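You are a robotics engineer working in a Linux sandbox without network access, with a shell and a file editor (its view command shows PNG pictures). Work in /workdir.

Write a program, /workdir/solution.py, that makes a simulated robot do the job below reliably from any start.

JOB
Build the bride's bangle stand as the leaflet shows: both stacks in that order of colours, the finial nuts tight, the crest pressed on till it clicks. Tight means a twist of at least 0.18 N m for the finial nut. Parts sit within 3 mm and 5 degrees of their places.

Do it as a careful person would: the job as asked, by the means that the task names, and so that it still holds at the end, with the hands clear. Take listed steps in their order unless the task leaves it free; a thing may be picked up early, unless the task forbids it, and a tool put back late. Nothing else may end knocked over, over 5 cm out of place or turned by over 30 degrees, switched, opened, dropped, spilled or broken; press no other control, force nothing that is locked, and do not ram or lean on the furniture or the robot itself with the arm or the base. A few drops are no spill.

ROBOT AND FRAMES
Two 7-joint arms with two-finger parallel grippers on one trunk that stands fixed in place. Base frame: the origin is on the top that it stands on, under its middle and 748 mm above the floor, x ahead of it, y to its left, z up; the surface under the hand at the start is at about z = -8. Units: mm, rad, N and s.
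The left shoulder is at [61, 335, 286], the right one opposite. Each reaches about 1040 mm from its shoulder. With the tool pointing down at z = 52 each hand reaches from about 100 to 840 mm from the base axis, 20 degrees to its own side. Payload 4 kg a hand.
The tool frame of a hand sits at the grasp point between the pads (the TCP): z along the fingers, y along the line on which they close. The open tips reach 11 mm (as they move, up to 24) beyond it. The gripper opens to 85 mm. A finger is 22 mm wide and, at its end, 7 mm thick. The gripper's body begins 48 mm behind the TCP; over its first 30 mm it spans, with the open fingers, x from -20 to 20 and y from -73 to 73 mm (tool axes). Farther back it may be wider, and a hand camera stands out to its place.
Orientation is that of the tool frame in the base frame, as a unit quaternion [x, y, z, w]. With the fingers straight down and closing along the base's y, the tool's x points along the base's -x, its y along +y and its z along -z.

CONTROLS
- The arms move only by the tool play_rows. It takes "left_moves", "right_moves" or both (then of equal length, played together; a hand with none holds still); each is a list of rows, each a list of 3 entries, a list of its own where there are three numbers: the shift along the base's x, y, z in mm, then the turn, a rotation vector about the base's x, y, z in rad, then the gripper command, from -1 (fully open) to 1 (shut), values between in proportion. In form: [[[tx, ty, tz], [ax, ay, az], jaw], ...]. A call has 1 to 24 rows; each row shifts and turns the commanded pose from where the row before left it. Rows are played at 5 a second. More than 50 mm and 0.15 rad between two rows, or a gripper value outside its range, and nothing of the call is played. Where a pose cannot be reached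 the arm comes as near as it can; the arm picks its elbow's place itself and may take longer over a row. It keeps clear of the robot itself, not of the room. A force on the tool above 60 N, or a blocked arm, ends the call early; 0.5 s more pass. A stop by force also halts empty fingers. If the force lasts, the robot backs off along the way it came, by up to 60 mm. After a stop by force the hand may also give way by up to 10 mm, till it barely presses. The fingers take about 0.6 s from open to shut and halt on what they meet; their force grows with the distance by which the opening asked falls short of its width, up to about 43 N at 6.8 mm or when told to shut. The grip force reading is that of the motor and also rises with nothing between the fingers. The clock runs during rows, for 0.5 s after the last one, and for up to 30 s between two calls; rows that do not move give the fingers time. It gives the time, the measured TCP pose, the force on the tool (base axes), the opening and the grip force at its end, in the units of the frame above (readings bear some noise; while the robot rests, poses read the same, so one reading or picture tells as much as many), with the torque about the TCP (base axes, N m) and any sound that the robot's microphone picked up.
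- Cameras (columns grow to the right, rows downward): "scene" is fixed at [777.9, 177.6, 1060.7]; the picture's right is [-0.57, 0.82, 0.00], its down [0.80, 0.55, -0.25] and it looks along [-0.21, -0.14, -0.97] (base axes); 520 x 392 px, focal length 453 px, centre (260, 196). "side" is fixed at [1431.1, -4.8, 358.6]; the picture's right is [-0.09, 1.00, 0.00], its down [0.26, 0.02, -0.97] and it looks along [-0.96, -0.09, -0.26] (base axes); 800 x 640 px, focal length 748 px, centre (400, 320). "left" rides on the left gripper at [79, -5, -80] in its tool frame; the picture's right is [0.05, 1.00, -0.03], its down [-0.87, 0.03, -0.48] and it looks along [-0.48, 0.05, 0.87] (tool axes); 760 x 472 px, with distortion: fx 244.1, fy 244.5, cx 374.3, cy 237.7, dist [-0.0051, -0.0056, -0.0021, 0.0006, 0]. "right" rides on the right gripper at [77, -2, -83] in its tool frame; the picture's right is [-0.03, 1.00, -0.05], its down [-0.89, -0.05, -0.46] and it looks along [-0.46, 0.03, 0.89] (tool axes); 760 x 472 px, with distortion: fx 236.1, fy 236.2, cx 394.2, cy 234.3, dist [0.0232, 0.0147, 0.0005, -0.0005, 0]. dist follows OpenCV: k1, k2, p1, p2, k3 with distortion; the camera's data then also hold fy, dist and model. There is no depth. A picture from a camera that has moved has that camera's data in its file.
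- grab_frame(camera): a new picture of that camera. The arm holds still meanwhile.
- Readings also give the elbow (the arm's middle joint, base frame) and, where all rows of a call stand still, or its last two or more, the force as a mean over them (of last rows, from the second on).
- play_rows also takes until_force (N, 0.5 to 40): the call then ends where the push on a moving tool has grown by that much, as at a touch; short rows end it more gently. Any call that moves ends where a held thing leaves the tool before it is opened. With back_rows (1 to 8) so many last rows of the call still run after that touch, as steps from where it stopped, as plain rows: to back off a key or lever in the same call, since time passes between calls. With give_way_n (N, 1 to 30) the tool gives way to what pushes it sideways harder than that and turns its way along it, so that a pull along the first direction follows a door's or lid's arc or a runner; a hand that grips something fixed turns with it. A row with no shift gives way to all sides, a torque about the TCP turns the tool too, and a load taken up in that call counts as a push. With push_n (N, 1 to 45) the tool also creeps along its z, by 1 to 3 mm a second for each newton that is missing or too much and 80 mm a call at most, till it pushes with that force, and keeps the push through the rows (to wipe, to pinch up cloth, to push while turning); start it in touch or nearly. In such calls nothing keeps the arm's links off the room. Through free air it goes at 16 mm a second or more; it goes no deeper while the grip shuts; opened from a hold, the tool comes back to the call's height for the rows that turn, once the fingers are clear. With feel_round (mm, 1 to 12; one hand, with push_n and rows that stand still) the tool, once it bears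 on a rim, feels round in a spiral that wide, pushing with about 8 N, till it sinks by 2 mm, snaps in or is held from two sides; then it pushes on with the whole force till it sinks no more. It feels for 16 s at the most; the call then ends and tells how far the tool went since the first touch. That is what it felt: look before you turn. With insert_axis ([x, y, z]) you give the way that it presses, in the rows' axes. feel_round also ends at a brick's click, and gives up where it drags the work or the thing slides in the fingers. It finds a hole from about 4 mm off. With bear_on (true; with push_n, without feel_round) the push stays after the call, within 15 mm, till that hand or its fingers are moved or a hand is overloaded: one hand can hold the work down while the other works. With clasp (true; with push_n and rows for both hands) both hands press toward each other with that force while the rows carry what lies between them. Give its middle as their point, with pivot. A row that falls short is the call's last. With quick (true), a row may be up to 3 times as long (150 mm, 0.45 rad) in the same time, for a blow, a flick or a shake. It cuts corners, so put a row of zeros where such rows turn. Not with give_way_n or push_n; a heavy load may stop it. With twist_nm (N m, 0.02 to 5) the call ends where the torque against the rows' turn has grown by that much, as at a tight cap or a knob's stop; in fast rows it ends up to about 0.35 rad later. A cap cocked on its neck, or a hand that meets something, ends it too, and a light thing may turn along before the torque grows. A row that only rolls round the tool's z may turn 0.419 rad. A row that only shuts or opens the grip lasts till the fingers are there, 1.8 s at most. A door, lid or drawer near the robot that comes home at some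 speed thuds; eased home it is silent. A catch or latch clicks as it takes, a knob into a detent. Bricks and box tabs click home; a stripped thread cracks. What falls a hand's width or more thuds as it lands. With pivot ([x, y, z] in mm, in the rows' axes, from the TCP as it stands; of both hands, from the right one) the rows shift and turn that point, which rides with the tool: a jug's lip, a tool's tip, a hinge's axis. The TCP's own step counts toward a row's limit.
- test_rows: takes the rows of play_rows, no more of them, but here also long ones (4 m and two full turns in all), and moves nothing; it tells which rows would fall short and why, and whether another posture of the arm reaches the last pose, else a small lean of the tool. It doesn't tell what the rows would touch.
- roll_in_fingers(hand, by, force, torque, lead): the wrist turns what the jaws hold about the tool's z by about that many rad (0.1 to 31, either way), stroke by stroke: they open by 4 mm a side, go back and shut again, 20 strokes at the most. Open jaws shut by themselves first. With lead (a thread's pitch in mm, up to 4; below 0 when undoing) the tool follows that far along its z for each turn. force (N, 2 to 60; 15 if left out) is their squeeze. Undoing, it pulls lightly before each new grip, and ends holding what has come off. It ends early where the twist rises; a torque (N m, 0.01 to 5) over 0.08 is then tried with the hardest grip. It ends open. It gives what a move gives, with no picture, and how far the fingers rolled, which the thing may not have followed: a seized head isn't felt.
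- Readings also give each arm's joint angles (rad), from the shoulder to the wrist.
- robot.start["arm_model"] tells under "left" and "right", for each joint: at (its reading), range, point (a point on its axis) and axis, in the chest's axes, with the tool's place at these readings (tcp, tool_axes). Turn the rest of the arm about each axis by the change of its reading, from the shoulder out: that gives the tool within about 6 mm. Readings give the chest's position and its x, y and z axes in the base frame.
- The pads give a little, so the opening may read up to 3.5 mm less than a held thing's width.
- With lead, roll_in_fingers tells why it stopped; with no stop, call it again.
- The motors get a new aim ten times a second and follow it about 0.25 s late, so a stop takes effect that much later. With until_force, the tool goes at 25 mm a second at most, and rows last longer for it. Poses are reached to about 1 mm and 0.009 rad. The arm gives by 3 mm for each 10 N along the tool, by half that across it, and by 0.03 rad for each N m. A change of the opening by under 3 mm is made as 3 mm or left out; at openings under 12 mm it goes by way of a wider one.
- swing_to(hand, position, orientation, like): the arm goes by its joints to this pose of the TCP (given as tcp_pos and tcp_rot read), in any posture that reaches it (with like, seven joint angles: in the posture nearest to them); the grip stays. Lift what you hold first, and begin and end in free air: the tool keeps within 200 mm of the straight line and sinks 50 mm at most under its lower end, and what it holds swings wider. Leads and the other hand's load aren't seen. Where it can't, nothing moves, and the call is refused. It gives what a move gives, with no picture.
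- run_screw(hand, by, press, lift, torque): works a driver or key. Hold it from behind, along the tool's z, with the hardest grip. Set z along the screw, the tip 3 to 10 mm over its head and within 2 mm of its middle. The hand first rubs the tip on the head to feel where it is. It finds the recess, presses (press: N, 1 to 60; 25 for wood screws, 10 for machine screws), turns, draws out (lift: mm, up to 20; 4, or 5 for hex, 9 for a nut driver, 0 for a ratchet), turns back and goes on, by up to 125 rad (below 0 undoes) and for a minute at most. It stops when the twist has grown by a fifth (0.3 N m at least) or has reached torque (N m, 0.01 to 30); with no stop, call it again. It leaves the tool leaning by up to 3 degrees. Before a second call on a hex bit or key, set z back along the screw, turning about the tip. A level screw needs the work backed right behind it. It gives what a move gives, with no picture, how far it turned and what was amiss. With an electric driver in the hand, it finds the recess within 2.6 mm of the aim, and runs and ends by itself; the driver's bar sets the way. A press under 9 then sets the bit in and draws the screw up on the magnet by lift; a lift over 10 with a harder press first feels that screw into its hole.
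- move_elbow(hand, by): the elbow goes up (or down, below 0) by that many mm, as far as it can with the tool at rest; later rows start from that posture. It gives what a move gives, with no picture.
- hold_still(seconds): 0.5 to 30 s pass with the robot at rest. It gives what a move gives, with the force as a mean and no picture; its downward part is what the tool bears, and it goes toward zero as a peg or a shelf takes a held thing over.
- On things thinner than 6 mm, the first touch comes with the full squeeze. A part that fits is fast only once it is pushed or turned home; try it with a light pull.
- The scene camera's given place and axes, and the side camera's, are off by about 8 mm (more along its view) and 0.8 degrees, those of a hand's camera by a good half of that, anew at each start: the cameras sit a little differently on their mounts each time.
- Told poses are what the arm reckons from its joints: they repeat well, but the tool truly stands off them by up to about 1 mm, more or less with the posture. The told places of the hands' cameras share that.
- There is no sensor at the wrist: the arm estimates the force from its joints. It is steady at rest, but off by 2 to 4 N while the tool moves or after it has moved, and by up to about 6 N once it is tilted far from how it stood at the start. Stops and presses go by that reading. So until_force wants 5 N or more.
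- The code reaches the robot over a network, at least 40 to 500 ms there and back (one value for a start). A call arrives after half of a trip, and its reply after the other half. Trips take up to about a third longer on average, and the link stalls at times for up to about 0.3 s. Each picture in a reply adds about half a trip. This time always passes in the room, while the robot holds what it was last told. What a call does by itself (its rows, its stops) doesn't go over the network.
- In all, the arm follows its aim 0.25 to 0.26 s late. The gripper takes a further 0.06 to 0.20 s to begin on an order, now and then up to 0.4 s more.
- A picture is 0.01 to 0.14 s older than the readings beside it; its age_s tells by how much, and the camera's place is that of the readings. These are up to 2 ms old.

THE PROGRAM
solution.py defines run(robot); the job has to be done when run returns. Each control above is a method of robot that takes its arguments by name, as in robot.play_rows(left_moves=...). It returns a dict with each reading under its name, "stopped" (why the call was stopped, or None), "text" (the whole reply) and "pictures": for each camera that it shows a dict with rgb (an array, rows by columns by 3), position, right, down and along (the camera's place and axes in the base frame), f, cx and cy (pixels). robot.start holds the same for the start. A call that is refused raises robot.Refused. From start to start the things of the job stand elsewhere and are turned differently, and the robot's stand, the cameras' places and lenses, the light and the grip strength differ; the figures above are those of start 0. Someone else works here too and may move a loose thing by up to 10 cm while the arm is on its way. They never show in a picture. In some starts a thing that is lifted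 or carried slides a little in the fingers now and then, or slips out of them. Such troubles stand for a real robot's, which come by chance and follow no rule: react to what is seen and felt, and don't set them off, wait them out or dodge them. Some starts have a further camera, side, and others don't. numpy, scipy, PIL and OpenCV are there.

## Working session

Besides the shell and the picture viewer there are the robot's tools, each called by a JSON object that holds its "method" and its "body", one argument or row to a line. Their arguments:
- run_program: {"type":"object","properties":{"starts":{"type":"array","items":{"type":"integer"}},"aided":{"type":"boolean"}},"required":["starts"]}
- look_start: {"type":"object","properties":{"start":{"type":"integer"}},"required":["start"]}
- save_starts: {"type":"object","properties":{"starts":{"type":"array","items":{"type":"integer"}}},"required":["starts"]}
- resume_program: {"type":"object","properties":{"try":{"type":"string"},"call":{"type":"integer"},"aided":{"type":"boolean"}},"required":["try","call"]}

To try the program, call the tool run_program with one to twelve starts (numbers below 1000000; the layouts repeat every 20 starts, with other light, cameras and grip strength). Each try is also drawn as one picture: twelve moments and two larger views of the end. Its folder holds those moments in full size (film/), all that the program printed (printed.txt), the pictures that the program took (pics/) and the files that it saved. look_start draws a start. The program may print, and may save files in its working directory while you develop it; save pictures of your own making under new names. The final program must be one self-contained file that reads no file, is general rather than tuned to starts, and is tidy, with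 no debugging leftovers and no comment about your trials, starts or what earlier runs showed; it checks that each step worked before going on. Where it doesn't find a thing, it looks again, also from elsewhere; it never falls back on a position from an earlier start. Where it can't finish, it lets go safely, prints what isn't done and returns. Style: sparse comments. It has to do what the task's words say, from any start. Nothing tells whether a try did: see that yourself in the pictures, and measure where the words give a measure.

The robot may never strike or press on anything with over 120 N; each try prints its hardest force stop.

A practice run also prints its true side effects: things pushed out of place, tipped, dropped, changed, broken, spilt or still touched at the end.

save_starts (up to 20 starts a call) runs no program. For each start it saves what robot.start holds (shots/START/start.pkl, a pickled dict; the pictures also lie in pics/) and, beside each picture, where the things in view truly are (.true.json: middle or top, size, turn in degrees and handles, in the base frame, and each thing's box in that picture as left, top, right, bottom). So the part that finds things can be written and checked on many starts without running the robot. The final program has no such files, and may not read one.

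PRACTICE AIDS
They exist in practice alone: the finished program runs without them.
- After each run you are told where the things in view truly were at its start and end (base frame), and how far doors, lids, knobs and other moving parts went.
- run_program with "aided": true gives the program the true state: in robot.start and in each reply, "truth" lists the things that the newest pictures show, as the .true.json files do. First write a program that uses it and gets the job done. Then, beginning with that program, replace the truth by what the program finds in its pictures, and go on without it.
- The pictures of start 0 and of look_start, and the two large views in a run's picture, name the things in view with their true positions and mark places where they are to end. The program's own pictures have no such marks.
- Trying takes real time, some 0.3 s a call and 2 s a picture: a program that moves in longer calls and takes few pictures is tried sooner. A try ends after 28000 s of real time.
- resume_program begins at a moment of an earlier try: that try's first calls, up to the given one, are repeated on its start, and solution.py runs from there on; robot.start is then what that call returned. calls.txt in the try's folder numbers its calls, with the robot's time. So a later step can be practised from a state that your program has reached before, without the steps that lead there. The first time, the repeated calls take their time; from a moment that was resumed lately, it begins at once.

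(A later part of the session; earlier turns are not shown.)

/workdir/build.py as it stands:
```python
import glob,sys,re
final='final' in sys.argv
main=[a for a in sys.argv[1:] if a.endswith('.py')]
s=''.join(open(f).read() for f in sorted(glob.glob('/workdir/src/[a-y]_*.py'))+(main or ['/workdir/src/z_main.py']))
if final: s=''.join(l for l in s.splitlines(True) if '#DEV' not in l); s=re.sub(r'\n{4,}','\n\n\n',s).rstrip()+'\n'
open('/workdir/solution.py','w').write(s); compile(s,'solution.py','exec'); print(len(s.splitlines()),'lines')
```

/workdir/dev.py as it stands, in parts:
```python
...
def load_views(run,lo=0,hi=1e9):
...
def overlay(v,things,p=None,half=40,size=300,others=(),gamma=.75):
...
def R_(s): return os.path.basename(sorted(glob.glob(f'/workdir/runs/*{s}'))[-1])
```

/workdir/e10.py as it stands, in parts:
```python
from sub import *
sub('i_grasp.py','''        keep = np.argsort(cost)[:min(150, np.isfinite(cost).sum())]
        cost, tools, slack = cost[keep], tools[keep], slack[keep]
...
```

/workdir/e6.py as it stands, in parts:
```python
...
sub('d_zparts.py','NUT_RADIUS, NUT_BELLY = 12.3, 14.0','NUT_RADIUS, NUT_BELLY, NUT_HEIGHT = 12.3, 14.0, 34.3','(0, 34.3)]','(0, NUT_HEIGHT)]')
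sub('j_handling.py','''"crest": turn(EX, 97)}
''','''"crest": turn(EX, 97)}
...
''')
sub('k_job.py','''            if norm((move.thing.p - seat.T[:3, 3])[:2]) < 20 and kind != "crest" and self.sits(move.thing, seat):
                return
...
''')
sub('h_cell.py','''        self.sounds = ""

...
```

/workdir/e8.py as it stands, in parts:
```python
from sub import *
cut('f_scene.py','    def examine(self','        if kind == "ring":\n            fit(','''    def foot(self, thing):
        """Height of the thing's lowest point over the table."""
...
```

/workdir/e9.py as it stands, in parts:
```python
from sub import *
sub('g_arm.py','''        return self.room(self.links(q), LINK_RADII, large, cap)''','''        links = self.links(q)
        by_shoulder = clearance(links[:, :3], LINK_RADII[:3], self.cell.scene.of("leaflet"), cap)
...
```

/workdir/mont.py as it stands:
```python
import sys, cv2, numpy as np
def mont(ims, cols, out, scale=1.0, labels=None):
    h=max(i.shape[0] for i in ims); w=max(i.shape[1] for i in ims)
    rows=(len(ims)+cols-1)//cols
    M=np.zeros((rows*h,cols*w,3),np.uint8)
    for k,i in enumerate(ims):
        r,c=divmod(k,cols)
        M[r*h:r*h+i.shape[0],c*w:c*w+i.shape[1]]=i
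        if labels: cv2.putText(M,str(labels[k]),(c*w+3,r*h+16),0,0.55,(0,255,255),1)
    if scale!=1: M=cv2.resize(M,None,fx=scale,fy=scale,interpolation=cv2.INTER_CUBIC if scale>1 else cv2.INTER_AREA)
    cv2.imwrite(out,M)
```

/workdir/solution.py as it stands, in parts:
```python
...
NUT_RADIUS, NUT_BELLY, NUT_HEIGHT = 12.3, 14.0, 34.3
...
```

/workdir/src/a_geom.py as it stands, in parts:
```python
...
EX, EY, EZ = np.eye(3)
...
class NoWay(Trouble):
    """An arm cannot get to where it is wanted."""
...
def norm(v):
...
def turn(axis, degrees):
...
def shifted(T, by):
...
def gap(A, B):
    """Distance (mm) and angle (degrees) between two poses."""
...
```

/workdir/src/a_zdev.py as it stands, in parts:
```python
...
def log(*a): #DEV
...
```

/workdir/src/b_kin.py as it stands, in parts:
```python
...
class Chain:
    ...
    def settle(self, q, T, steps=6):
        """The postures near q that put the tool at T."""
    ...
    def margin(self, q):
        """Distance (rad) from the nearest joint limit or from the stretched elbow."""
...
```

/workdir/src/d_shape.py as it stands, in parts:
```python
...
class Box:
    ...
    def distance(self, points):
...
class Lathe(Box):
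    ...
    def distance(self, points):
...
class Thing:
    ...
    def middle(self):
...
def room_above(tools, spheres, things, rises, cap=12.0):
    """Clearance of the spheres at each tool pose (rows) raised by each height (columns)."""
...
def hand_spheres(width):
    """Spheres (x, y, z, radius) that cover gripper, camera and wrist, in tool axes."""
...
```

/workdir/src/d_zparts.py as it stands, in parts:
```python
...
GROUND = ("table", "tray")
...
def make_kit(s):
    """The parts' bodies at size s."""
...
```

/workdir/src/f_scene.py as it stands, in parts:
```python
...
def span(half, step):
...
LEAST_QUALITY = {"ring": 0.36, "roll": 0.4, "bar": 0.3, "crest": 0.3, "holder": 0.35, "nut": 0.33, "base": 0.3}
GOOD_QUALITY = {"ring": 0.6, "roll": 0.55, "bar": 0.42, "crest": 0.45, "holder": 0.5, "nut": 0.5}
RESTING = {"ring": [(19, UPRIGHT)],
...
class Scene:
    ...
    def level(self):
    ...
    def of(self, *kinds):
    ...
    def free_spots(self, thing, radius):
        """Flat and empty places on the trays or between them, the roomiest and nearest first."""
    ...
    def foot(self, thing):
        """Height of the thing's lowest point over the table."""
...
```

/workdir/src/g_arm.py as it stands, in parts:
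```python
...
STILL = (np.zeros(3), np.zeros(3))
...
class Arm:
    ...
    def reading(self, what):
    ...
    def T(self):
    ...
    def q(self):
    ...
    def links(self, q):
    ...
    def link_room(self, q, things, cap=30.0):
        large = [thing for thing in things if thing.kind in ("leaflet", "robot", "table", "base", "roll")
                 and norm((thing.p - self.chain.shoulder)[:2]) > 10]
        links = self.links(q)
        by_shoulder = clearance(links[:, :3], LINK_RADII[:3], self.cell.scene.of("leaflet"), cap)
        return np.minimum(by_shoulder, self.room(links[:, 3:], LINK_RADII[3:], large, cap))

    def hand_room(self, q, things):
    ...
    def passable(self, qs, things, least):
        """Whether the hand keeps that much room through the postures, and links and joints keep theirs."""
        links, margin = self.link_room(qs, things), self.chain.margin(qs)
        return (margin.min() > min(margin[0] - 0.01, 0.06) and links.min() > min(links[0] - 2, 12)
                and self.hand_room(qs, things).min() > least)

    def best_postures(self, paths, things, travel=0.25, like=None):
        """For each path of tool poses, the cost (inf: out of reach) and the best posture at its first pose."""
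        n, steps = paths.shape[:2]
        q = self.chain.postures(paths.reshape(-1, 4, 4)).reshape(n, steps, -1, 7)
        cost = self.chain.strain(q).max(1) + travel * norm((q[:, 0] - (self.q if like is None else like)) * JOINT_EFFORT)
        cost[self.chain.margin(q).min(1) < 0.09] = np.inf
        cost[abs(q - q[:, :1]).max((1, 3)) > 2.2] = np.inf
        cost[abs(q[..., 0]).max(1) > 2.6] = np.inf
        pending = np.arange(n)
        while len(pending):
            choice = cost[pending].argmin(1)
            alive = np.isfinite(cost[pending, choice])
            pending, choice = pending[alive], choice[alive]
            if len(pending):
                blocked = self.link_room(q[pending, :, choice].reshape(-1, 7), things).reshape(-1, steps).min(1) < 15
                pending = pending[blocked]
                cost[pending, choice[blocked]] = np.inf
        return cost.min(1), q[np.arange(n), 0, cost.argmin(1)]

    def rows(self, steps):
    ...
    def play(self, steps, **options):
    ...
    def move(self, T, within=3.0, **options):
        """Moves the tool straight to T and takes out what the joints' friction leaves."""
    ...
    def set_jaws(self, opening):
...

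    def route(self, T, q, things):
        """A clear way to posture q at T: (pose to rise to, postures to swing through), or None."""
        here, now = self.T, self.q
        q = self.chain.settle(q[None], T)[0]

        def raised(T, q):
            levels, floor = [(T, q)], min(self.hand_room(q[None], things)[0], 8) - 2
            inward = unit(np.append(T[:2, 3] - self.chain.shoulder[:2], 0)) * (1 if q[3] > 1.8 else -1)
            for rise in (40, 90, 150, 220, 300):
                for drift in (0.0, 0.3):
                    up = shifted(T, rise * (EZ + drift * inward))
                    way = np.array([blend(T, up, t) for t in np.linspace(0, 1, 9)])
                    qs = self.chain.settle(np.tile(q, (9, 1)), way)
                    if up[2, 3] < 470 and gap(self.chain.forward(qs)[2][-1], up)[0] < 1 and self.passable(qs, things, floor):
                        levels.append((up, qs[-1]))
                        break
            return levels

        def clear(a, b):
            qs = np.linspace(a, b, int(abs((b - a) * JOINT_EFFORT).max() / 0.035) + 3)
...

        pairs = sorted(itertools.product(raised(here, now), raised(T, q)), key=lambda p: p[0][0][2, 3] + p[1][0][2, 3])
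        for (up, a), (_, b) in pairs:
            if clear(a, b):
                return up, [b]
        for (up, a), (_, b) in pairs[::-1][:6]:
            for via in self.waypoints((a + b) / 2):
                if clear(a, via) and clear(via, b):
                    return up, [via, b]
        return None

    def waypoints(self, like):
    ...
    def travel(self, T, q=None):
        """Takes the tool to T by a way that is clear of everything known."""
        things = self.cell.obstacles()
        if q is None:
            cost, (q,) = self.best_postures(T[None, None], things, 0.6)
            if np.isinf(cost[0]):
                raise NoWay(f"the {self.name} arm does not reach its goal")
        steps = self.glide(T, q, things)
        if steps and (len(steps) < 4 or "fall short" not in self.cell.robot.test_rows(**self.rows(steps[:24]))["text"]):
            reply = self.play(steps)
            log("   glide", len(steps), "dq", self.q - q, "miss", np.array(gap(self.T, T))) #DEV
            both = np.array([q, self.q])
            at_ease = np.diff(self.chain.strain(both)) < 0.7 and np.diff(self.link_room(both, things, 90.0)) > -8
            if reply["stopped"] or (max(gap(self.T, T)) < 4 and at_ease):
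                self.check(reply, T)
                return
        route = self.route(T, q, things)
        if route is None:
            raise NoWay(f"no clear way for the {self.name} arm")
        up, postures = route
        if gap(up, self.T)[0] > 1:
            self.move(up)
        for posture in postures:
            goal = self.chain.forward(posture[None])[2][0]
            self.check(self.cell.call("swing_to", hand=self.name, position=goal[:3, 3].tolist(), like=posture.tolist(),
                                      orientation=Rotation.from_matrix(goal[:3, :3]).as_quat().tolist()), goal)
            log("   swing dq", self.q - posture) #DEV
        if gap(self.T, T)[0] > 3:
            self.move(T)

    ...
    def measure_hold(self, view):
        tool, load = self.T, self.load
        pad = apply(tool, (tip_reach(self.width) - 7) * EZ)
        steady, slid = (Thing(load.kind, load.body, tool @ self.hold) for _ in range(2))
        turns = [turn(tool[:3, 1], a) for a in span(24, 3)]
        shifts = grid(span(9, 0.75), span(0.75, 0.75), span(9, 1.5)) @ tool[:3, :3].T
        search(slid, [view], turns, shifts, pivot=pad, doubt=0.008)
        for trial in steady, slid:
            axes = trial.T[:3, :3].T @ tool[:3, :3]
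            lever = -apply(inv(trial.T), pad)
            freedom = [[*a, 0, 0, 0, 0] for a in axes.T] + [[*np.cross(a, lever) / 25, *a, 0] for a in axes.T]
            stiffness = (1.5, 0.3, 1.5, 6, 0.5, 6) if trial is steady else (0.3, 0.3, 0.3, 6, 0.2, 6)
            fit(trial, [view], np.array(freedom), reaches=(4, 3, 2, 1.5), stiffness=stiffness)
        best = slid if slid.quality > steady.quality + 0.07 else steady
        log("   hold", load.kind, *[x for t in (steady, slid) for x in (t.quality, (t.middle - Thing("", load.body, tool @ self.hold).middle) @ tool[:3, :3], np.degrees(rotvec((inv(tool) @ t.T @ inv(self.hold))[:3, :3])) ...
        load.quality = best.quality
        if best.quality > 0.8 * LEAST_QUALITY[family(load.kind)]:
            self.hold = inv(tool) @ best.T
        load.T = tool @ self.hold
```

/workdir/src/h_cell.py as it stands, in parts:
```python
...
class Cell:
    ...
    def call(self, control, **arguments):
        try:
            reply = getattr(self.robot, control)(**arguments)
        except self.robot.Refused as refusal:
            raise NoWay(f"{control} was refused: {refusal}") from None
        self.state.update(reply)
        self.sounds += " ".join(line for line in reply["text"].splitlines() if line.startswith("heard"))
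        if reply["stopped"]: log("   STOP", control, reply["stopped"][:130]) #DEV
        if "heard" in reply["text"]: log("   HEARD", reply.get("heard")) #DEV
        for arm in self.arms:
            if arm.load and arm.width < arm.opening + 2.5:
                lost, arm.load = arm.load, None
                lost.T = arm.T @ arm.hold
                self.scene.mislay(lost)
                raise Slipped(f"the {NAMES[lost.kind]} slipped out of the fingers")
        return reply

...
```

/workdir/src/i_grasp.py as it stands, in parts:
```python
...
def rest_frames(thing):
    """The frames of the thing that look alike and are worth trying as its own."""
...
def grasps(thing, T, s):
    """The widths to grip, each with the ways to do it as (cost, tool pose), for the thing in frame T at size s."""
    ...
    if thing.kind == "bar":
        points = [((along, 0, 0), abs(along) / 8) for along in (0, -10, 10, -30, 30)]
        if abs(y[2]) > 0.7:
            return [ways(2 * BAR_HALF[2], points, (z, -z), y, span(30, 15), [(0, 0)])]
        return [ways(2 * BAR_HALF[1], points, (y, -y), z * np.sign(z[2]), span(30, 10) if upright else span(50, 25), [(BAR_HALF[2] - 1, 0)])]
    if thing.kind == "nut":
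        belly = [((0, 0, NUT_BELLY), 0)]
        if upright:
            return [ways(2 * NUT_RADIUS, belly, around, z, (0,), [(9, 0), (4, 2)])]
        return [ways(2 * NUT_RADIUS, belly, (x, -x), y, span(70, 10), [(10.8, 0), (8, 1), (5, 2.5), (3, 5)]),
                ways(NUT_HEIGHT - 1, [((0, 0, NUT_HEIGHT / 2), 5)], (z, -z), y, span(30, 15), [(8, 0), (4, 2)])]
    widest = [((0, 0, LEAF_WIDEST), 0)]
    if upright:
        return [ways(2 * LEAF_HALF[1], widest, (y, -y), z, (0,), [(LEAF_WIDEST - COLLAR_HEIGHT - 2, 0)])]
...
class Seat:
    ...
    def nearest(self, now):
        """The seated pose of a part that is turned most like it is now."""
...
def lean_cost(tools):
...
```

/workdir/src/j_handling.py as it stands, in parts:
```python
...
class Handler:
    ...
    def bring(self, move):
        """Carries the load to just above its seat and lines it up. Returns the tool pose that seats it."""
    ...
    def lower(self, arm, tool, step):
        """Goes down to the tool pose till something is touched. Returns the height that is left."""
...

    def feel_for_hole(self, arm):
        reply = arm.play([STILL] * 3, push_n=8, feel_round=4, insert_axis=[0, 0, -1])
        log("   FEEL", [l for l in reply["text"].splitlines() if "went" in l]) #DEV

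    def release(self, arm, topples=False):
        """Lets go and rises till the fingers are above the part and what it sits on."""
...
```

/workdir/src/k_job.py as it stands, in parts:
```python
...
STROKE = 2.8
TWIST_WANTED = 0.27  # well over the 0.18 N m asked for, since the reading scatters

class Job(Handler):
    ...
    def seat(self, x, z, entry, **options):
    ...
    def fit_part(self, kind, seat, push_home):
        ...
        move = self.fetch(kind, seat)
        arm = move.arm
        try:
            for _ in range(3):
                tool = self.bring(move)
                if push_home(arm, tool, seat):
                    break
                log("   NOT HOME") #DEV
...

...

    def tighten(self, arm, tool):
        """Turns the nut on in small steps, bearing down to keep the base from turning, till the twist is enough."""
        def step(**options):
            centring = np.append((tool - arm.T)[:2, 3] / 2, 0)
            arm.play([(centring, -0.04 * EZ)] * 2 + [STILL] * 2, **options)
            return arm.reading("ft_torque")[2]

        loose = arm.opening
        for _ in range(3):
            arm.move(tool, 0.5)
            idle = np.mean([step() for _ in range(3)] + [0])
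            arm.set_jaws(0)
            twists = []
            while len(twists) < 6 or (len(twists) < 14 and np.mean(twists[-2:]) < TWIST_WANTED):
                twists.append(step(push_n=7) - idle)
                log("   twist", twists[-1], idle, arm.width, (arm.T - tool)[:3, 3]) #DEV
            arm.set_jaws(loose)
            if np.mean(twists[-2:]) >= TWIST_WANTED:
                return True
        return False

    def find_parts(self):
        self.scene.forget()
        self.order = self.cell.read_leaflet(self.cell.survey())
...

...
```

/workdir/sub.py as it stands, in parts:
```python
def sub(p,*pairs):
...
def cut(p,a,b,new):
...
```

```bash
cd /workdir && for x in "56 521 527" "55 499 509" "57 735 751"; do set -- $x; python3 lg.py 015_start$1 $2 $3 'seen' -q | grep -v 'lower\|grip' | cut -c1-330; done; python3 rep.py 015_start56 526 533 | cut -c1-200;  python3 rep.py 015_start55 505 510 | cut -c1-200; python3 lg.py 015_start52 300 325 'seen' -q | cut -c1-300
```

```text
521 plan nut right cost 4.87 slack 15.0 take [457.74 -359.92 33.71] [-0.85 0.53 -0.] 48.59 leave [560.24 -164.84 26.35] 40.0 q [-1.05 0.78 -0.51 2.17 -1. 0.6 -0.54] [-0.07 0.88 0. 1.66 -0.94 0.92 2.36]
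527 TROUBLE ") from None <run_path>.NoWay: swing_to was refused: it found no way there; nothing moved 
499 plan nut right cost 7.6 slack 15.0 take [554.7 -212.59 26.14] [0.43 0.9 0.] 47.57 leave [455.29 156.09 17.63] 40.0 q [0.64 0.73 -0. 2.15 1.81 0.74 0.34] [1.19 0.93 0. 1.57 1.16 0.71 -2.13]
509 TROUBLE ") from None <run_path>.NoWay: swing_to was refused: it found no way there; nothing moved 
735 twist 0.33 0.07 25.5 [-0.21 0.23 -0.46]
736 twist 0.32 0.07 25.5 [-0.11 0.33 -0.46]
737 twist 0.38 0.07 25.5 [0.79 0.13 -0.36]
740 glide 2 dq [-0.19 0.03 -0.28 -0.01 0.17 0.02 -0.15] miss [1.13 0.42]
741 sits 0.41 [1.44 0.64 -1.07] 0.96
   == checkpoint 17
   == crest
743 glide 12 dq [-0.17 0.11 -0.26 -0.02 0.25 0.02 -0.28] miss [1.31 0.26]
745 glide 3 dq [-0.2 0.18 -0.3 -0.02 0.36 -0.05 -0.4] miss [0.11 0.28]
746 plan crest right cost 6.3 slack 15.0 take [264.97 -340.62 15.74] [0.99 0.13 0.04] 48.04 leave [339.17 -392.95 41.47] 50.0 q [-1.42 0.98 -0.89 2.25 0.12 0.77 2.19] [-0.82 0.83 -0. 1.99 -0.62 1.12 -0.24]
751 TROUBLE ") from None <run_path>.NoWay: swing_to was refused: it found no way there; nothing moved 
526 {'right': (5, ([ 0.,  0., 30.]), 0.60)}  => t: 616.0 tcp_pos: [457.2, -360.2, 63.8] wrist_force: [1.6, 0.3, -1.0] ft_torque: [-0.09, 0.13, 0.31] width: 24.1 grip_force: 35.6
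528 {'right': (2, ([ 0.,  0., 20.]), 0.60)}  => t: 617.1 tcp_pos: [457.5, -360.0, 83.9] wrist_force: [1.8, 1.6, -0.7] ft_torque: [-0.44, -0.01, 0.48] width: 24.1 grip_force: 35.5
530 {'right': (2, ([ 0.,  0., 20.]), 0.60)}  => t: 618.5 tcp_pos: [457.2, -359.7, 103.3] wrist_force: [1.6, 0.9, -0.9] ft_torque: [-0.21, -0.15, 0.27] width: 24.1 grip_force: 35.2
532 {'right': (2, ([ 0.,  0., 20.]), 0.60)}  => t: 619.8 tcp_pos: [457.7, -359.5, 123.6] wrist_force: [2.4, 0.5, -0.7] ft_torque: [-0.05, 0.12, 0.62] width: 24.1 grip_force: 35.6
533 swing_to {'hand': 'right', 'position': [560.31, -164.42, 63.42]}  => t: 631.8 tcp_pos: [560.6, -164.6, 63.6] wrist_force: [1.6, 1.2, -1.1] ft_torque: [0.03, 0.14, 0.43] width: 24.1 grip_force: 35.
505 {'right': (8, ([ -0.4 ,   0.51, -29.56]), np.float64(0.06)), 'until_force': 7.0}  => t: 666.2 tcp_pos: [554.8, -211.6, 26.7] wrist_force: [-1.1, -0.1, -0.4] ft_torque: [-0.01, 0.03, 0.21] width: 3
506 {'right': (1, ([0., 0., 0.]), 0.60)}  => t: 668.0 tcp_pos: [555.0, -212.9, 26.7] wrist_force: [-1.1, 0.5, -0.7] ft_torque: [-0.06, 0.06, 0.08] width: 24.5 grip_force: 37.4
507 {'right': (5, ([ 0.,  0., 30.]), 0.60)}  => t: 669.6 tcp_pos: [554.3, -211.9, 56.9] wrist_force: [-0.6, 0.0, -2.6] ft_torque: [-0.14, -0.09, 0.08] width: 24.5 grip_force: 37.0
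508 {'right': (3, ([ 0.,  0., 90.]), 0.60)}  => t: 671.2 tcp_pos: [554.4, -211.9, 146.8] wrist_force: [-2.0, -0.3, -1.7] ft_torque: [-0.08, -0.07, 0.1] width: 24.5 grip_force: 37.3
510 {'right': (2, ([ 0.,  0., 20.]), 0.60)}  => t: 672.4 tcp_pos: [554.1, -211.8, 166.6] wrist_force: [-2.0, -1.2, -2.6] ft_torque: [-0.01, -0.31, 0.15] width: 24.5 grip_force: 37.5
300 glide 4 dq [-0.31 0.08 -0.55 -0.01 0.38 0.03 -0.29] miss [0.39 0.19]
301 hold green 0.68 [-0.27 0.25 0.13] [0.1 0.41 0.] 0.68 [-0.53 0.24 0.45] [0.11 0.2 0.] 
   base 0.49 [0.4 0.06 -0.] 0.02
302 early 6.0
303 lower [-0.3 0.33 0.02] [-0.3 0.9 -0.3] 59.2
307 glide 5 dq [-0.02 0.03 -0.07 -0.02 0.07 0.02 -0.03] miss [0.85 0.28]
308 sits 0.61 [-0.41 0.85 0.14] 1.05
   == checkpoint 9
   == bangle 4 of stack 2
310 glide 10 dq [-0.1 0.07 -0.28 -0.01 0.28 0.03 -0.15] miss [1.89 0.48]
312 glide 3 dq [-0.09 0.08 -0.26 -0.01 0.27 0.02 -0.15] miss [0.53 0.48]
   TROUBLE (f"no clear way for the {self.name} arm") <run_path>.NoWay: no clear way for the left arm 
315 glide 4 dq [-0.13 0.1 -0.36 -0.02 0.34 0.06 -0.19] miss [0.78 0.09]
316 swing dq [-0.01 0.01 -0.02 -0. 0.01 0. -0.01]
318 glide 2 dq [-0.01 0.02 -0.03 0. 0.04 -0.02 -0.01] miss [0.98 0.4]
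319 plan green left cost 2.14 slack 15.0 take [199.68 -287.6 24.66] [0.17 0.98 0.] 14.0 leave [423.62 112.47 82.26] 14.0 q [1.11 1.09 -0.39 0.84 0.13 1.35 1.97] [0.41 0.52 0. 1.64 -0.2 1.15 2.39]
321 lower [-0.08 0.2 -0.06] [-1.8 -0.8 -2.3] 74.0
322 grip green 58.65 59.2 38.5 [-0.08 0. 0.44] [-2. -0.8 -1.8]
324 swing dq [-0.01 0. -0.01 0. 0. -0. -0.]
```

```bash
cd /workdir && python3 lg.py 015_start56 850 875 'glide|swing|seen nut' | cut -c1-180; cat > t27.py <<'EOF'
from dev import *
ims=[];lab=[]
for run,ns in (('start52',(829,831)),('start59',(893,895)),('start56',(856,860))):
    V=load_views(R_(run),ns[0],ns[1]+14); keys=list(V)
    for i in (0,1):
        v=V[keys[i]]; r=v.rec; kit=make_kit(r['size']); t=Thing('crest',kit['crest'],r['T']@r['hold'])
        h=[Thing(k,kit[k],T) for k,T in V[keys[2]].rec['things'] if k=='holder'][0]
        ims+=[overlay(v,[t,h],(t.middle+h.middle)/2,45,500)]; lab.append(f'{run} {keys[i]}')
    print(h.p)
mont(ims,3,'v/a.png',labels=lab)
EOF
python3 t27.py; python3 rep.py 015_start59 896 901 | cut -c1-250
```

```text
852 lower [0.31 -0.27 0.36] [2.5 1.4 1.2] 49.7
853 grip crest 34.25 33.5 35.1 [0.31 -0.37 0.36] [2.5 1.2 1.5]
858 hold crest 0.51 [-0.83 0.06 -0.49] [0.19 -1.78 -0.14] 0.57 [-1.61 0.08 0.22] [0.13 -9.17 -0.11] 
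860 hold crest 0.53 [0.55 0.1 0.66] [0.02 1.21 -0.01] 0.59 [-0.33 0.03 2.36] [-0.12 -3.18 0.1] 
   seen holder [409.94 -277.28 15.03] [0. 0. 1.] q 0.49 foot 9.51 [0.22 0.1 3.83] 0.18 2
862 STOP play_rows stopped in row 7 (right hand): the force on the tool changed by as much as 
   lower [-0.27 0.02 11.56] [0.8 0.3 -0.3] 33.5
863 STOP play_rows stopped in row 3 (right hand): it sank and bears again, or is held from two
   FEEL ['the right tool went since the first touch: [2.0, -2.5, -7.4]']
871 seen holder [406.91 -277.86 12.16] [0. 0. 1.] q 0.47 foot 6.64 [0.18 0.06 3.87] 0.08 2
   seen crest [412.24 -279.72 40.14] [-0.02 -0.07 1.] q 0.29 foot 11.16 [0.24 0.19 3.97] 0.49 2
   seen crest [408.06 -278.1 39.71] [-0. -0. 1.] q 0.6 foot 10.77 [0.27 0.4 4.22] 0.79 2
   seen crest [398.64 -283.19 7.98] [0.9 0.42 0.11] q 0.26 foot -3.14 [0.02 -0.07 4.47] 0.15 2
   seen crest [345.89 -286.91 6.66] [0.99 -0.1 -0.1] q 0.18 foot -0.18 [0.09 0.27 5.04] 0.75 2
   seen crest [393.22 -298.23 8.05] [-0.42 -0.89 -0.15] q 0.21 foot 2.01 [0.24 0.26 4.24] 0.57 2
   seen crest [400.17 -284.74 6.58] [0.85 0.52 -0.11] q 0.24 foot -0.98 [0. -0.08 4.46] 0.14 2
   seen crest [340.45 -289.74 8.87] [-0.95 0.27 -0.13] q 0.13 foot 1.71 [0.2 0.27 4.17] 0.9 2
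   seen crest [392.59 -300.12 11.46] [-0.33 -0.94 -0.05] q 0.21 foot 3.2 [0.22 0.34 4.38] 0.58 2
   seen holder [406.9 -277.86 12.13] [0. 0. 1.] q 0.46 foot 6.61 [0.18 0.06 3.84] 0.02 2
   seen holder [347.3 -288.01 6.54] [0. 0. 1.] q 0.1 foot 1.02 [0.06 0.26 5.17] 0.85 2
   seen holder [388.56 -291.33 6.78] [0. 0. 1.] q 0.13 foot 1.25 [-0.01 -0.08 4.51] 0.16 2
   seen holder [394.41 -275.84 19.52] [0. 0. 1.] q 0.19 foot 14.0 [0.01 -0.07 4.37] 0.07 2
   plan crest right cost 2.17 slack 15.0 take [408.06 -278.1 54.85] [0.86 -0.51 0.] 0.0 leave [488.16 -56.05 158.21] 0.0
[203.63 -36.76   4.58]
[ 441.3  -192.13    7.27]
[ 409.94 -277.28   10.3 ]
896 {'right': (1, ([ 0.75,  1.06, -6.14]), 0.33)}  => t: 1429.8 tcp_pos: [441.2, -171.6, 65.6] wrist_force: [0.3, 1.0, -1.5] ft_torque: [-0.36, 0.09, -0.08] width: 36.0 grip_force: 35.7
897 {'right': (1, ([0.75, 0.16, 0.06]), 0.33)}  => t: 1430.6 tcp_pos: [441.5, -171.3, 65.5] wrist_force: [-0.2, 0.8, -2.0] ft_torque: [-0.43, 0.05, -0.04] width: 36.0 grip_force: 34.4
898 {'right': (10, ([  0.45,  -0.14, -18.79]), 0.33), 'until_force': 7.0}  => t: 1432.7 tcp_pos: [442.3, -171.3, 57.5] wrist_force: [-0.1, 0.8, 0.3] ft_torque: [-0.32, 0.18, 0.0] width: 36.0 grip_force: 35.1 stopped in row 7 (right hand): the force o
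899 {'right': (3, ([0., 0., 0.]), 0.33), 'push_n': 8, 'feel_round': 4, 'insert_axis': [0, 0, -1]}  => t: 1439.1 tcp_pos: [440.5, -174.4, 49.2] wrist_force: [0.0, 0.4, 0.5] ft_torque: [-0.08, 0.0, -0.12] width: 36.0 grip_force: 34.8 the right tool wen
900 {'right': (1, ([0., 0., 0.]), -0.08)}  => t: 1440.1 tcp_pos: [440.4, -174.4, 49.2] wrist_force: [0.1, 0.0, -0.1] ft_torque: [-0.07, 0.0, -0.12] width: 45.5 grip_force: 0.1
901 {'right': (4, ([ 0.  ,  0.  , 58.26]), -0.08)}  => t: 1441.5 tcp_pos: [440.8, -174.3, 108.0] wrist_force: [-0.4, 0.9, -2.0] ft_torque: [-0.3, 0.0, -0.28] width: 45.5 grip_force: 0.1
```

View /workdir/v/a.png

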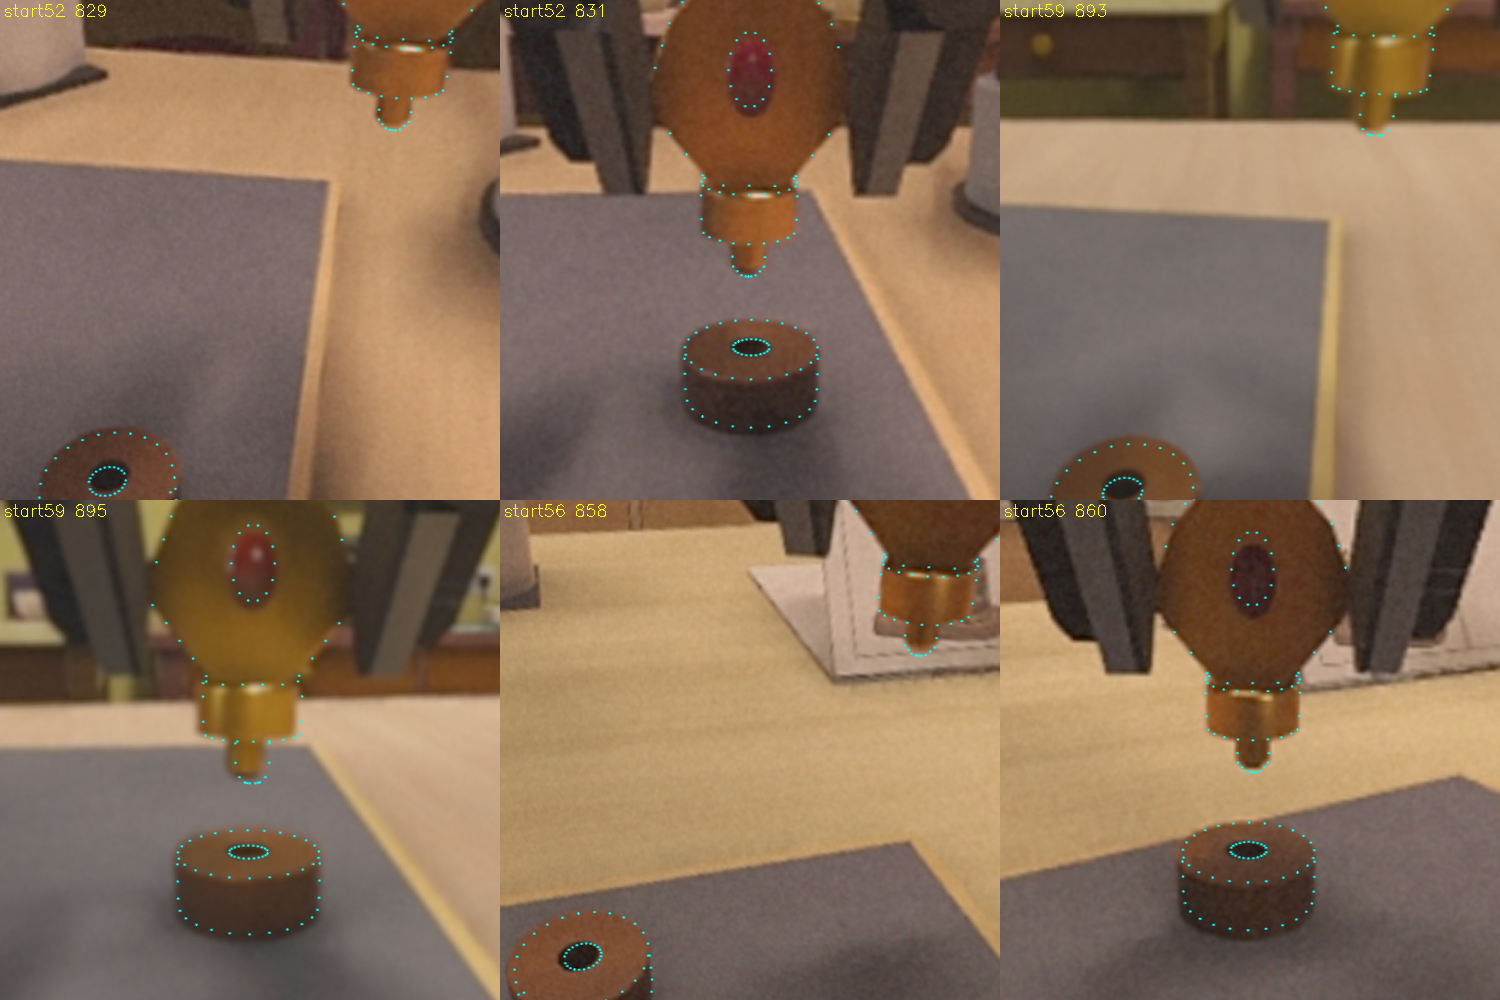

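```bash
cd /workdir && cat sub.py && cat > e11.py <<'EOF'
from sub import *
sub('g_arm.py','''        pending = np.arange(n)
        while len(pending):
            choice = cost[pending].argmin(1)
            alive = np.isfinite(cost[pending, choice])
            pending, choice = pending[alive], choice[alive]
            if len(pending):
                blocked = self.link_room(q[pending, :, choice].reshape(-1, 7), things).reshape(-1, steps).min(1) < 15
                pending = pending[blocked]
                cost[pending, choice[blocked]] = np.inf
        return cost.min(1), q[np.arange(n), 0, cost.argmin(1)]
''','''        unchecked = np.isfinite(cost)
        while len(pending := np.flatnonzero(unchecked[np.arange(n), cost.argmin(1)])):
            choice = cost[pending].argmin(1)
            room = self.link_room(q[pending, :, choice].reshape(-1, 7), things, 36.0).reshape(-1, steps).min(1)
            cost[pending, choice] += np.where(room < 15, np.inf, (36 - room) / 10)
            unchecked[pending, choice] = False
        return cost.min(1), q[np.arange(n), 0, cost.argmin(1)]
''','''        large = [thing for thing in things if thing.kind in ("leaflet", "robot", "table", "base", "roll")
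                 and norm((thing.p - self.chain.shoulder)[:2]) > 10]
''','''        large = [thing for thing in things if thing.kind in ("leaflet", "robot", "table", "base", "roll")
                 and norm((thing.p - self.chain.shoulder)[:2]) > 10]
''','links.min() > min(links[0] - 2, 12)','links.min() > min(links[0] - 2, max(links[0] - 10, 6), 12)',
'''    def route(self, T, q, things):
        """A clear way to posture q at T: (pose to rise to, postures to swing through), or None."""
''','''    def route(self, T, q, things, least_rise):
        """A clear way to posture q at T: the pose to rise to and the postures to swing through."""
''','''                        break
            return levels
''','''                        break
            return [level for level in levels if level[0][2, 3] >= T[2, 3] + least_rise] or levels[-1:]
''','''                    return up, [via, b]
        return None
''','''                    return up, [via, b]
        raise NoWay(f"no clear way for the {self.name} arm")
''','''        route = self.route(T, q, things)
        if route is None:
            raise NoWay(f"no clear way for the {self.name} arm")
        up, postures = route
        if gap(up, self.T)[0] > 1:
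''','''        for least_rise in (0, 80):
            with contextlib.suppress(Refusal):
                return self.swing(*self.route(T, q, things, least_rise), T)
        self.swing(*self.route(T, q, things, 200), T)

    def swing(self, up, postures, T):
        if gap(up, self.T)[0] > 1:
''','''        turns = [turn(tool[:3, 1], a) for a in span(24, 3)]
''','''        shows_tilt = load.kind != "nut"
        turns = [turn(tool[:3, 1], a) for a in span(24 * shows_tilt, 3)]
''','''            stiffness = (1.5, 0.3, 1.5, 6, 0.5, 6) if trial is steady else (0.3, 0.3, 0.3, 6, 0.2, 6)
''','''            stiffness = (1.5, 0.3, 1.5, 6, 0.5, 6) if trial is steady else (0.3, 0.3, 0.3, 6, 0.2 if shows_tilt else 0.5, 6)
''')
sub('h_cell.py','raise NoWay(f"{control} was refused: {refusal}") from None','''log("   REFUSED", control, arguments, refusal) #DEV
            raise Refusal(f"{control} was refused: {refusal}") from None''')
sub('f_scene.py','"bar": 0.42, "crest": 0.45, "holder": 0.5, "nut": 0.5}','"bar": 0.5, "crest": 1.0, "holder": 0.5, "nut": 1.0}')
sub('j_handling.py','''    def feel_for_hole(self, arm):
        reply = arm.play([STILL] * 3, push_n=8, feel_round=4, insert_axis=[0, 0, -1])
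        log("   FEEL", [l for l in reply["text"].splitlines() if "went" in l]) #DEV
''','''    def feel_for_hole(self, arm, width=4):
        arm.play([STILL] * 3, push_n=8, feel_round=width, insert_axis=[0, 0, -1])
        log("   FEEL", [l for l in self.cell.state["text"].splitlines() if "went" in l]) #DEV
''','''        arm = move.arm
        tool = self.bring(move)
        if self.lower(arm, shifted(tool, -3 * EZ), 2) > 8 and move.seat.anchor is not self.scene.table:
            self.feel_for_hole(arm)
        self.release(arm, move.seat.topples)
''','''        arm, seat = move.arm, move.seat
        tool, socket = self.bring(move), seat.anchor is not self.scene.table
        if self.lower(arm, shifted(tool, -3 * EZ), 2) > 8 and socket:
            self.feel_for_hole(arm, 6)
        self.release(arm, seat.topples)
        if socket:
            move.thing.T = seat.nearest(move.thing.T)
''')
cut('k_job.py','    def tighten(self, arm, tool):','    def find_parts(self):','''    def tighten(self, arm, tool):
        """Turns the nut on in small steps, bearing down to keep the base from turning, till the twist is enough."""
        def twist():
            return arm.reading("ft_torque")[2]

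        loose, most = arm.opening, 0.0
        for _ in range(4):
            arm.move(tool, 0.5)
            arm.set_jaws(0)
            twists = [twist()]
            while len(twists) < 7 or (len(twists) < 12 and twists[-1] - twists[0] < TWIST_AIM):
                centring = np.append((tool - arm.T)[:2, 3] / 2, 0)
                arm.play([(centring, -0.04 * EZ)] * 2 + [STILL] * 2, push_n=7)
                twists.append(twist())
            arm.set_jaws(loose)
            # The reading drifts while the arm moves; its fall on letting go is the true twist.
            most = max(most, twists[-1] - twist())
            log("   twist", np.array(twists), "fall", twists[-1] - twist()) #DEV
            if most > TWIST_AIM:
                break
        return most > TWIST_ASKED

''')
sub('k_job.py','TWIST_WANTED = 0.27  # well over the 0.18 N m asked for, since the reading scatters','TWIST_ASKED, TWIST_AIM = 0.18, 0.26')
EOF
python3 e11.py; grep -n -A3 'class Trouble\|class NoWay\|class Slipped' src/*.py; grep -n 'def find_parts' src/k_job.py; grep -n -A12 '^def clearance' src/*.py
```

```text
def sub(p,*pairs):
    p='/workdir/src/'+p; s=open(p).read()
    for a,b in zip(pairs[::2],pairs[1::2]):
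        assert s.count(a)==1,(p,a,s.count(a)); s=s.replace(a,b)
    open(p,'w').write(s)
def cut(p,a,b,new):
    p='/workdir/src/'+p; s=open(p).read(); assert s.count(a)==1,(a,s.count(a)); i=s.index(a); j=s.index(b,i+1) if b else len(s)
    open(p,'w').write(s[:i]+new+s[j:])
src/a_geom.py:20:class Trouble(Exception):
src/a_geom.py-21-    """A step did not work."""
src/a_geom.py-22-
src/a_geom.py-23-
src/a_geom.py:24:class Slipped(Trouble):
src/a_geom.py-25-    """A part has left the fingers."""
src/a_geom.py-26-
src/a_geom.py-27-
src/a_geom.py:28:class NoWay(Trouble):
src/a_geom.py-29-    """An arm cannot get to where it is wanted."""
src/a_geom.py-30-
src/a_geom.py-31-
216:    def find_parts(self):
src/d_shape.py:163:def clearance(centres, radii, things, cap=30.0):
src/d_shape.py-164-    """The least room between each set of spheres (sets x spheres x 3) and the things, less their berth."""
src/d_shape.py-165-    flat, flat_radii = centres.reshape(-1, 3), np.broadcast_to(radii, centres.shape[:2]).ravel()
src/d_shape.py-166-    room = np.full(len(flat), cap)
src/d_shape.py-167-    for thing in things:
src/d_shape.py-168-        offset = flat - thing.middle
src/d_shape.py-169-        near = np.flatnonzero(np.einsum("ij,ij->i", offset, offset) < (thing.reach + cap + flat_radii) ** 2)
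src/d_shape.py-170-        if len(near):
src/d_shape.py-171-            room[near] = np.minimum(room[near], thing.distance(flat[near], cap + 25) - flat_radii[near] - thing.berth)
src/d_shape.py-172-    return room.reshape(centres.shape[:2]).min(1)
src/d_shape.py-173-
src/d_shape.py-174-
src/d_shape.py-175-def room_above(tools, spheres, things, rises, cap=12.0):
```

```bash
cd /workdir && python3 - <<'EOF'
from sub import *
sub('a_geom.py','''    """An arm cannot get to where it is wanted."""
''','''    """An arm cannot get to where it is wanted."""


class Refusal(NoWay):
    """The robot has refused a call."""
''')
EOF
(python3 dry.py start55 start52 & python3 dry.py start54 start49; wait); python3 build.py exp/stress.py
```

```text
015_start55 [8, 8] {'swing': 4, 'noway': 0} 665 81 []
015_start54 [8, 8] {'swing': 10, 'noway': 0} 768 117 []
015_start52 [8, 8] {'swing': 14, 'noway': 0} 572 50 ['finial nut 2: the finial nut cannot be grasped', 'finial nut 2: the finial nut cannot be grasped', 'finial nut 2: the finial nut cannot be grasped']
013_start49 [8, 8] {'swing': 17, 'noway': 0} 741 56 ['finial nut 1: no clear way for the left arm']
2776 lines
```

```bash
cd /workdir && cat > /tmp/d1.py <<'EOF'
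S=c.scene
for t in S.loose('nut','crest'): print(t.kind,t.middle,t.axis,S.foot(t))
t=S.loose('nut')[0]
others=[o for o in S.things if o is not t]
print([(o.kind,round(float(o.distance(t.middle[None])[0]))) for o in others if o.distance(t.middle[None])[0]<150])
for T in rest_frames(t):
  for w,ways in grasps(t,T,S.size):
    tools=np.array([x[1] for x in ways]); ok=np.isfinite(lean_cost(tools))
    g=room_above(tools,hand_spheres(w-2),S.of(*GROUND),[0])[:,0]>.1
    o=room_above(tools,hand_spheres(w+5),[x for x in others if x.kind not in GROUND],(0,8,20,40)).min(1)>.6
    print(len(tools),ok.sum(),(ok&g).sum(),(ok&g&o).sum(),[np.isfinite(a.best_postures(np.stack([shifted(tools,60*EZ),tools],1),others)[0])[ok&g&o].sum() for a in c.arms])
print(S.free_spots(t,20))
EOF
(DBG=/tmp/d1.py python3 dry.py start52 2>&1 | tail -12 & cat > /tmp/d2.py <<'EOF'
while tb.tb_next: tb=tb.tb_next
L=tb.tb_frame.f_locals; a=L['self']; things=L['things']
print(a.name,a.T[:3,3],a.q,'->',L['T'][:3,3],L['q'],a.load and a.load.kind)
for nm,T,q0 in (('here',a.T,a.q),('goal',L['T'],L['q'])):
    qs=a.chain.settle(np.tile(q0,(6,1)),np.array([shifted(T,z*EZ) for z in (0,40,90,150,220,300)]))
    print('  ',nm,'hand',a.hand_room(qs,things),'other only',a.hand_room(qs,[]),'link',a.link_room(qs,things),'margin',a.chain.margin(qs),len(L['raised'](T,q0)))
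EOF
DBG=/tmp/d2.py python3 dry.py start49 2>&1 | tail -12; wait)
```

```text
    self.fit_part("nut", start, self.set_on_thread)
    ~~~~~~~~~~~~~^^^^^^^^^^^^^^^^^^^^^^^^^^^^^^^^^^
  File "/workdir/src/k_job.py", line 59, in fit_part
    move = self.fetch(kind, seat)
  File "/workdir/src/k_job.py", line 55, in fetch
    raise Trouble(f"the {NAMES[kind]} cannot be grasped")
dev.Trouble: the finial nut cannot be grasped
crest [ 277.08 -105.35    5.73] [ 0.5   0.86 -0.12] 6.075266622727157
nut [109.72 -29.28   9.35] [0. 0. 1.] -1.9773348501229462
[('table', 16), ('robot', 55), ('tray', 26), ('holder', 81)]
72 72 72 0 [np.int64(0), np.int64(0)]
[array([362.84, -22.65,  -6.19]), array([ 421.09, -110.01,   -6.19]), array([613.7 , -32.97,  -6.19]), array([658.95,  97.71,   1.81])]
  File "/workdir/src/j_handling.py", line 46, in inspect
    arm.travel(hover, move.take_posture)
    ~~~~~~~~~~^^^^^^^^^^^^^^^^^^^^^^^^^^
  File "/workdir/src/g_arm.py", line 238, in travel
    return self.swing(*self.route(T, q, things, least_rise), T)
                       ~~~~~~~~~~^^^^^^^^^^^^^^^^^^^^^^^^^^
  File "/workdir/src/g_arm.py", line 176, in route
    raise NoWay(f"no clear way for the {self.name} arm")
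dev.NoWay: no clear way for the left arm
left [ 126.91 -186.96   67.8 ] [ 0.96  0.96 -0.89  1.53  0.82  1.05 -2.24] -> [ 153.85 -104.55   73.74] [ 1.73  0.67  0.56  1.85 -0.5   0.76 -1.08] None
   here hand [23.61 26.   26.   30.   26.64 24.56] other only [30.   30.   30.   30.   26.64 24.56] link [24.38 30.   30.   28.75 22.07 12.81] margin [0.81 0.85 0.81 0.68 0.5  0.29] 6
   goal hand [28.82 28.82 28.82 28.82 28.82 28.82] other only [30. 30. 30. 30. 30. 30.] link [16.97  5.04 -2.08 -5.03 -0.98  6.12] margin [0.68 0.72 0.78 0.88 0.69 0.44] 1
```

```bash
cd /workdir && python3 - <<'EOF'
from sub import *
sub('i_grasp.py','belly, around, z, (0,), [(9, 0), (4, 2)])]','''belly, around, z, (0,), [(9, 0), (4, 2)]),
                    ways(2 * NUT_RADIUS, belly, around[::2], z, (-50, -25, 25, 50), [(10, 3)])]''')
EOF
python3 dry.py start52; python3 build.py exp/stress.py; python3 -c "import ast;ast.parse(open('solution.py').read())"
```

```text
015_start52 [8, 8] {'swing': 12, 'noway': 0} 604 32 []
2777 lines
```

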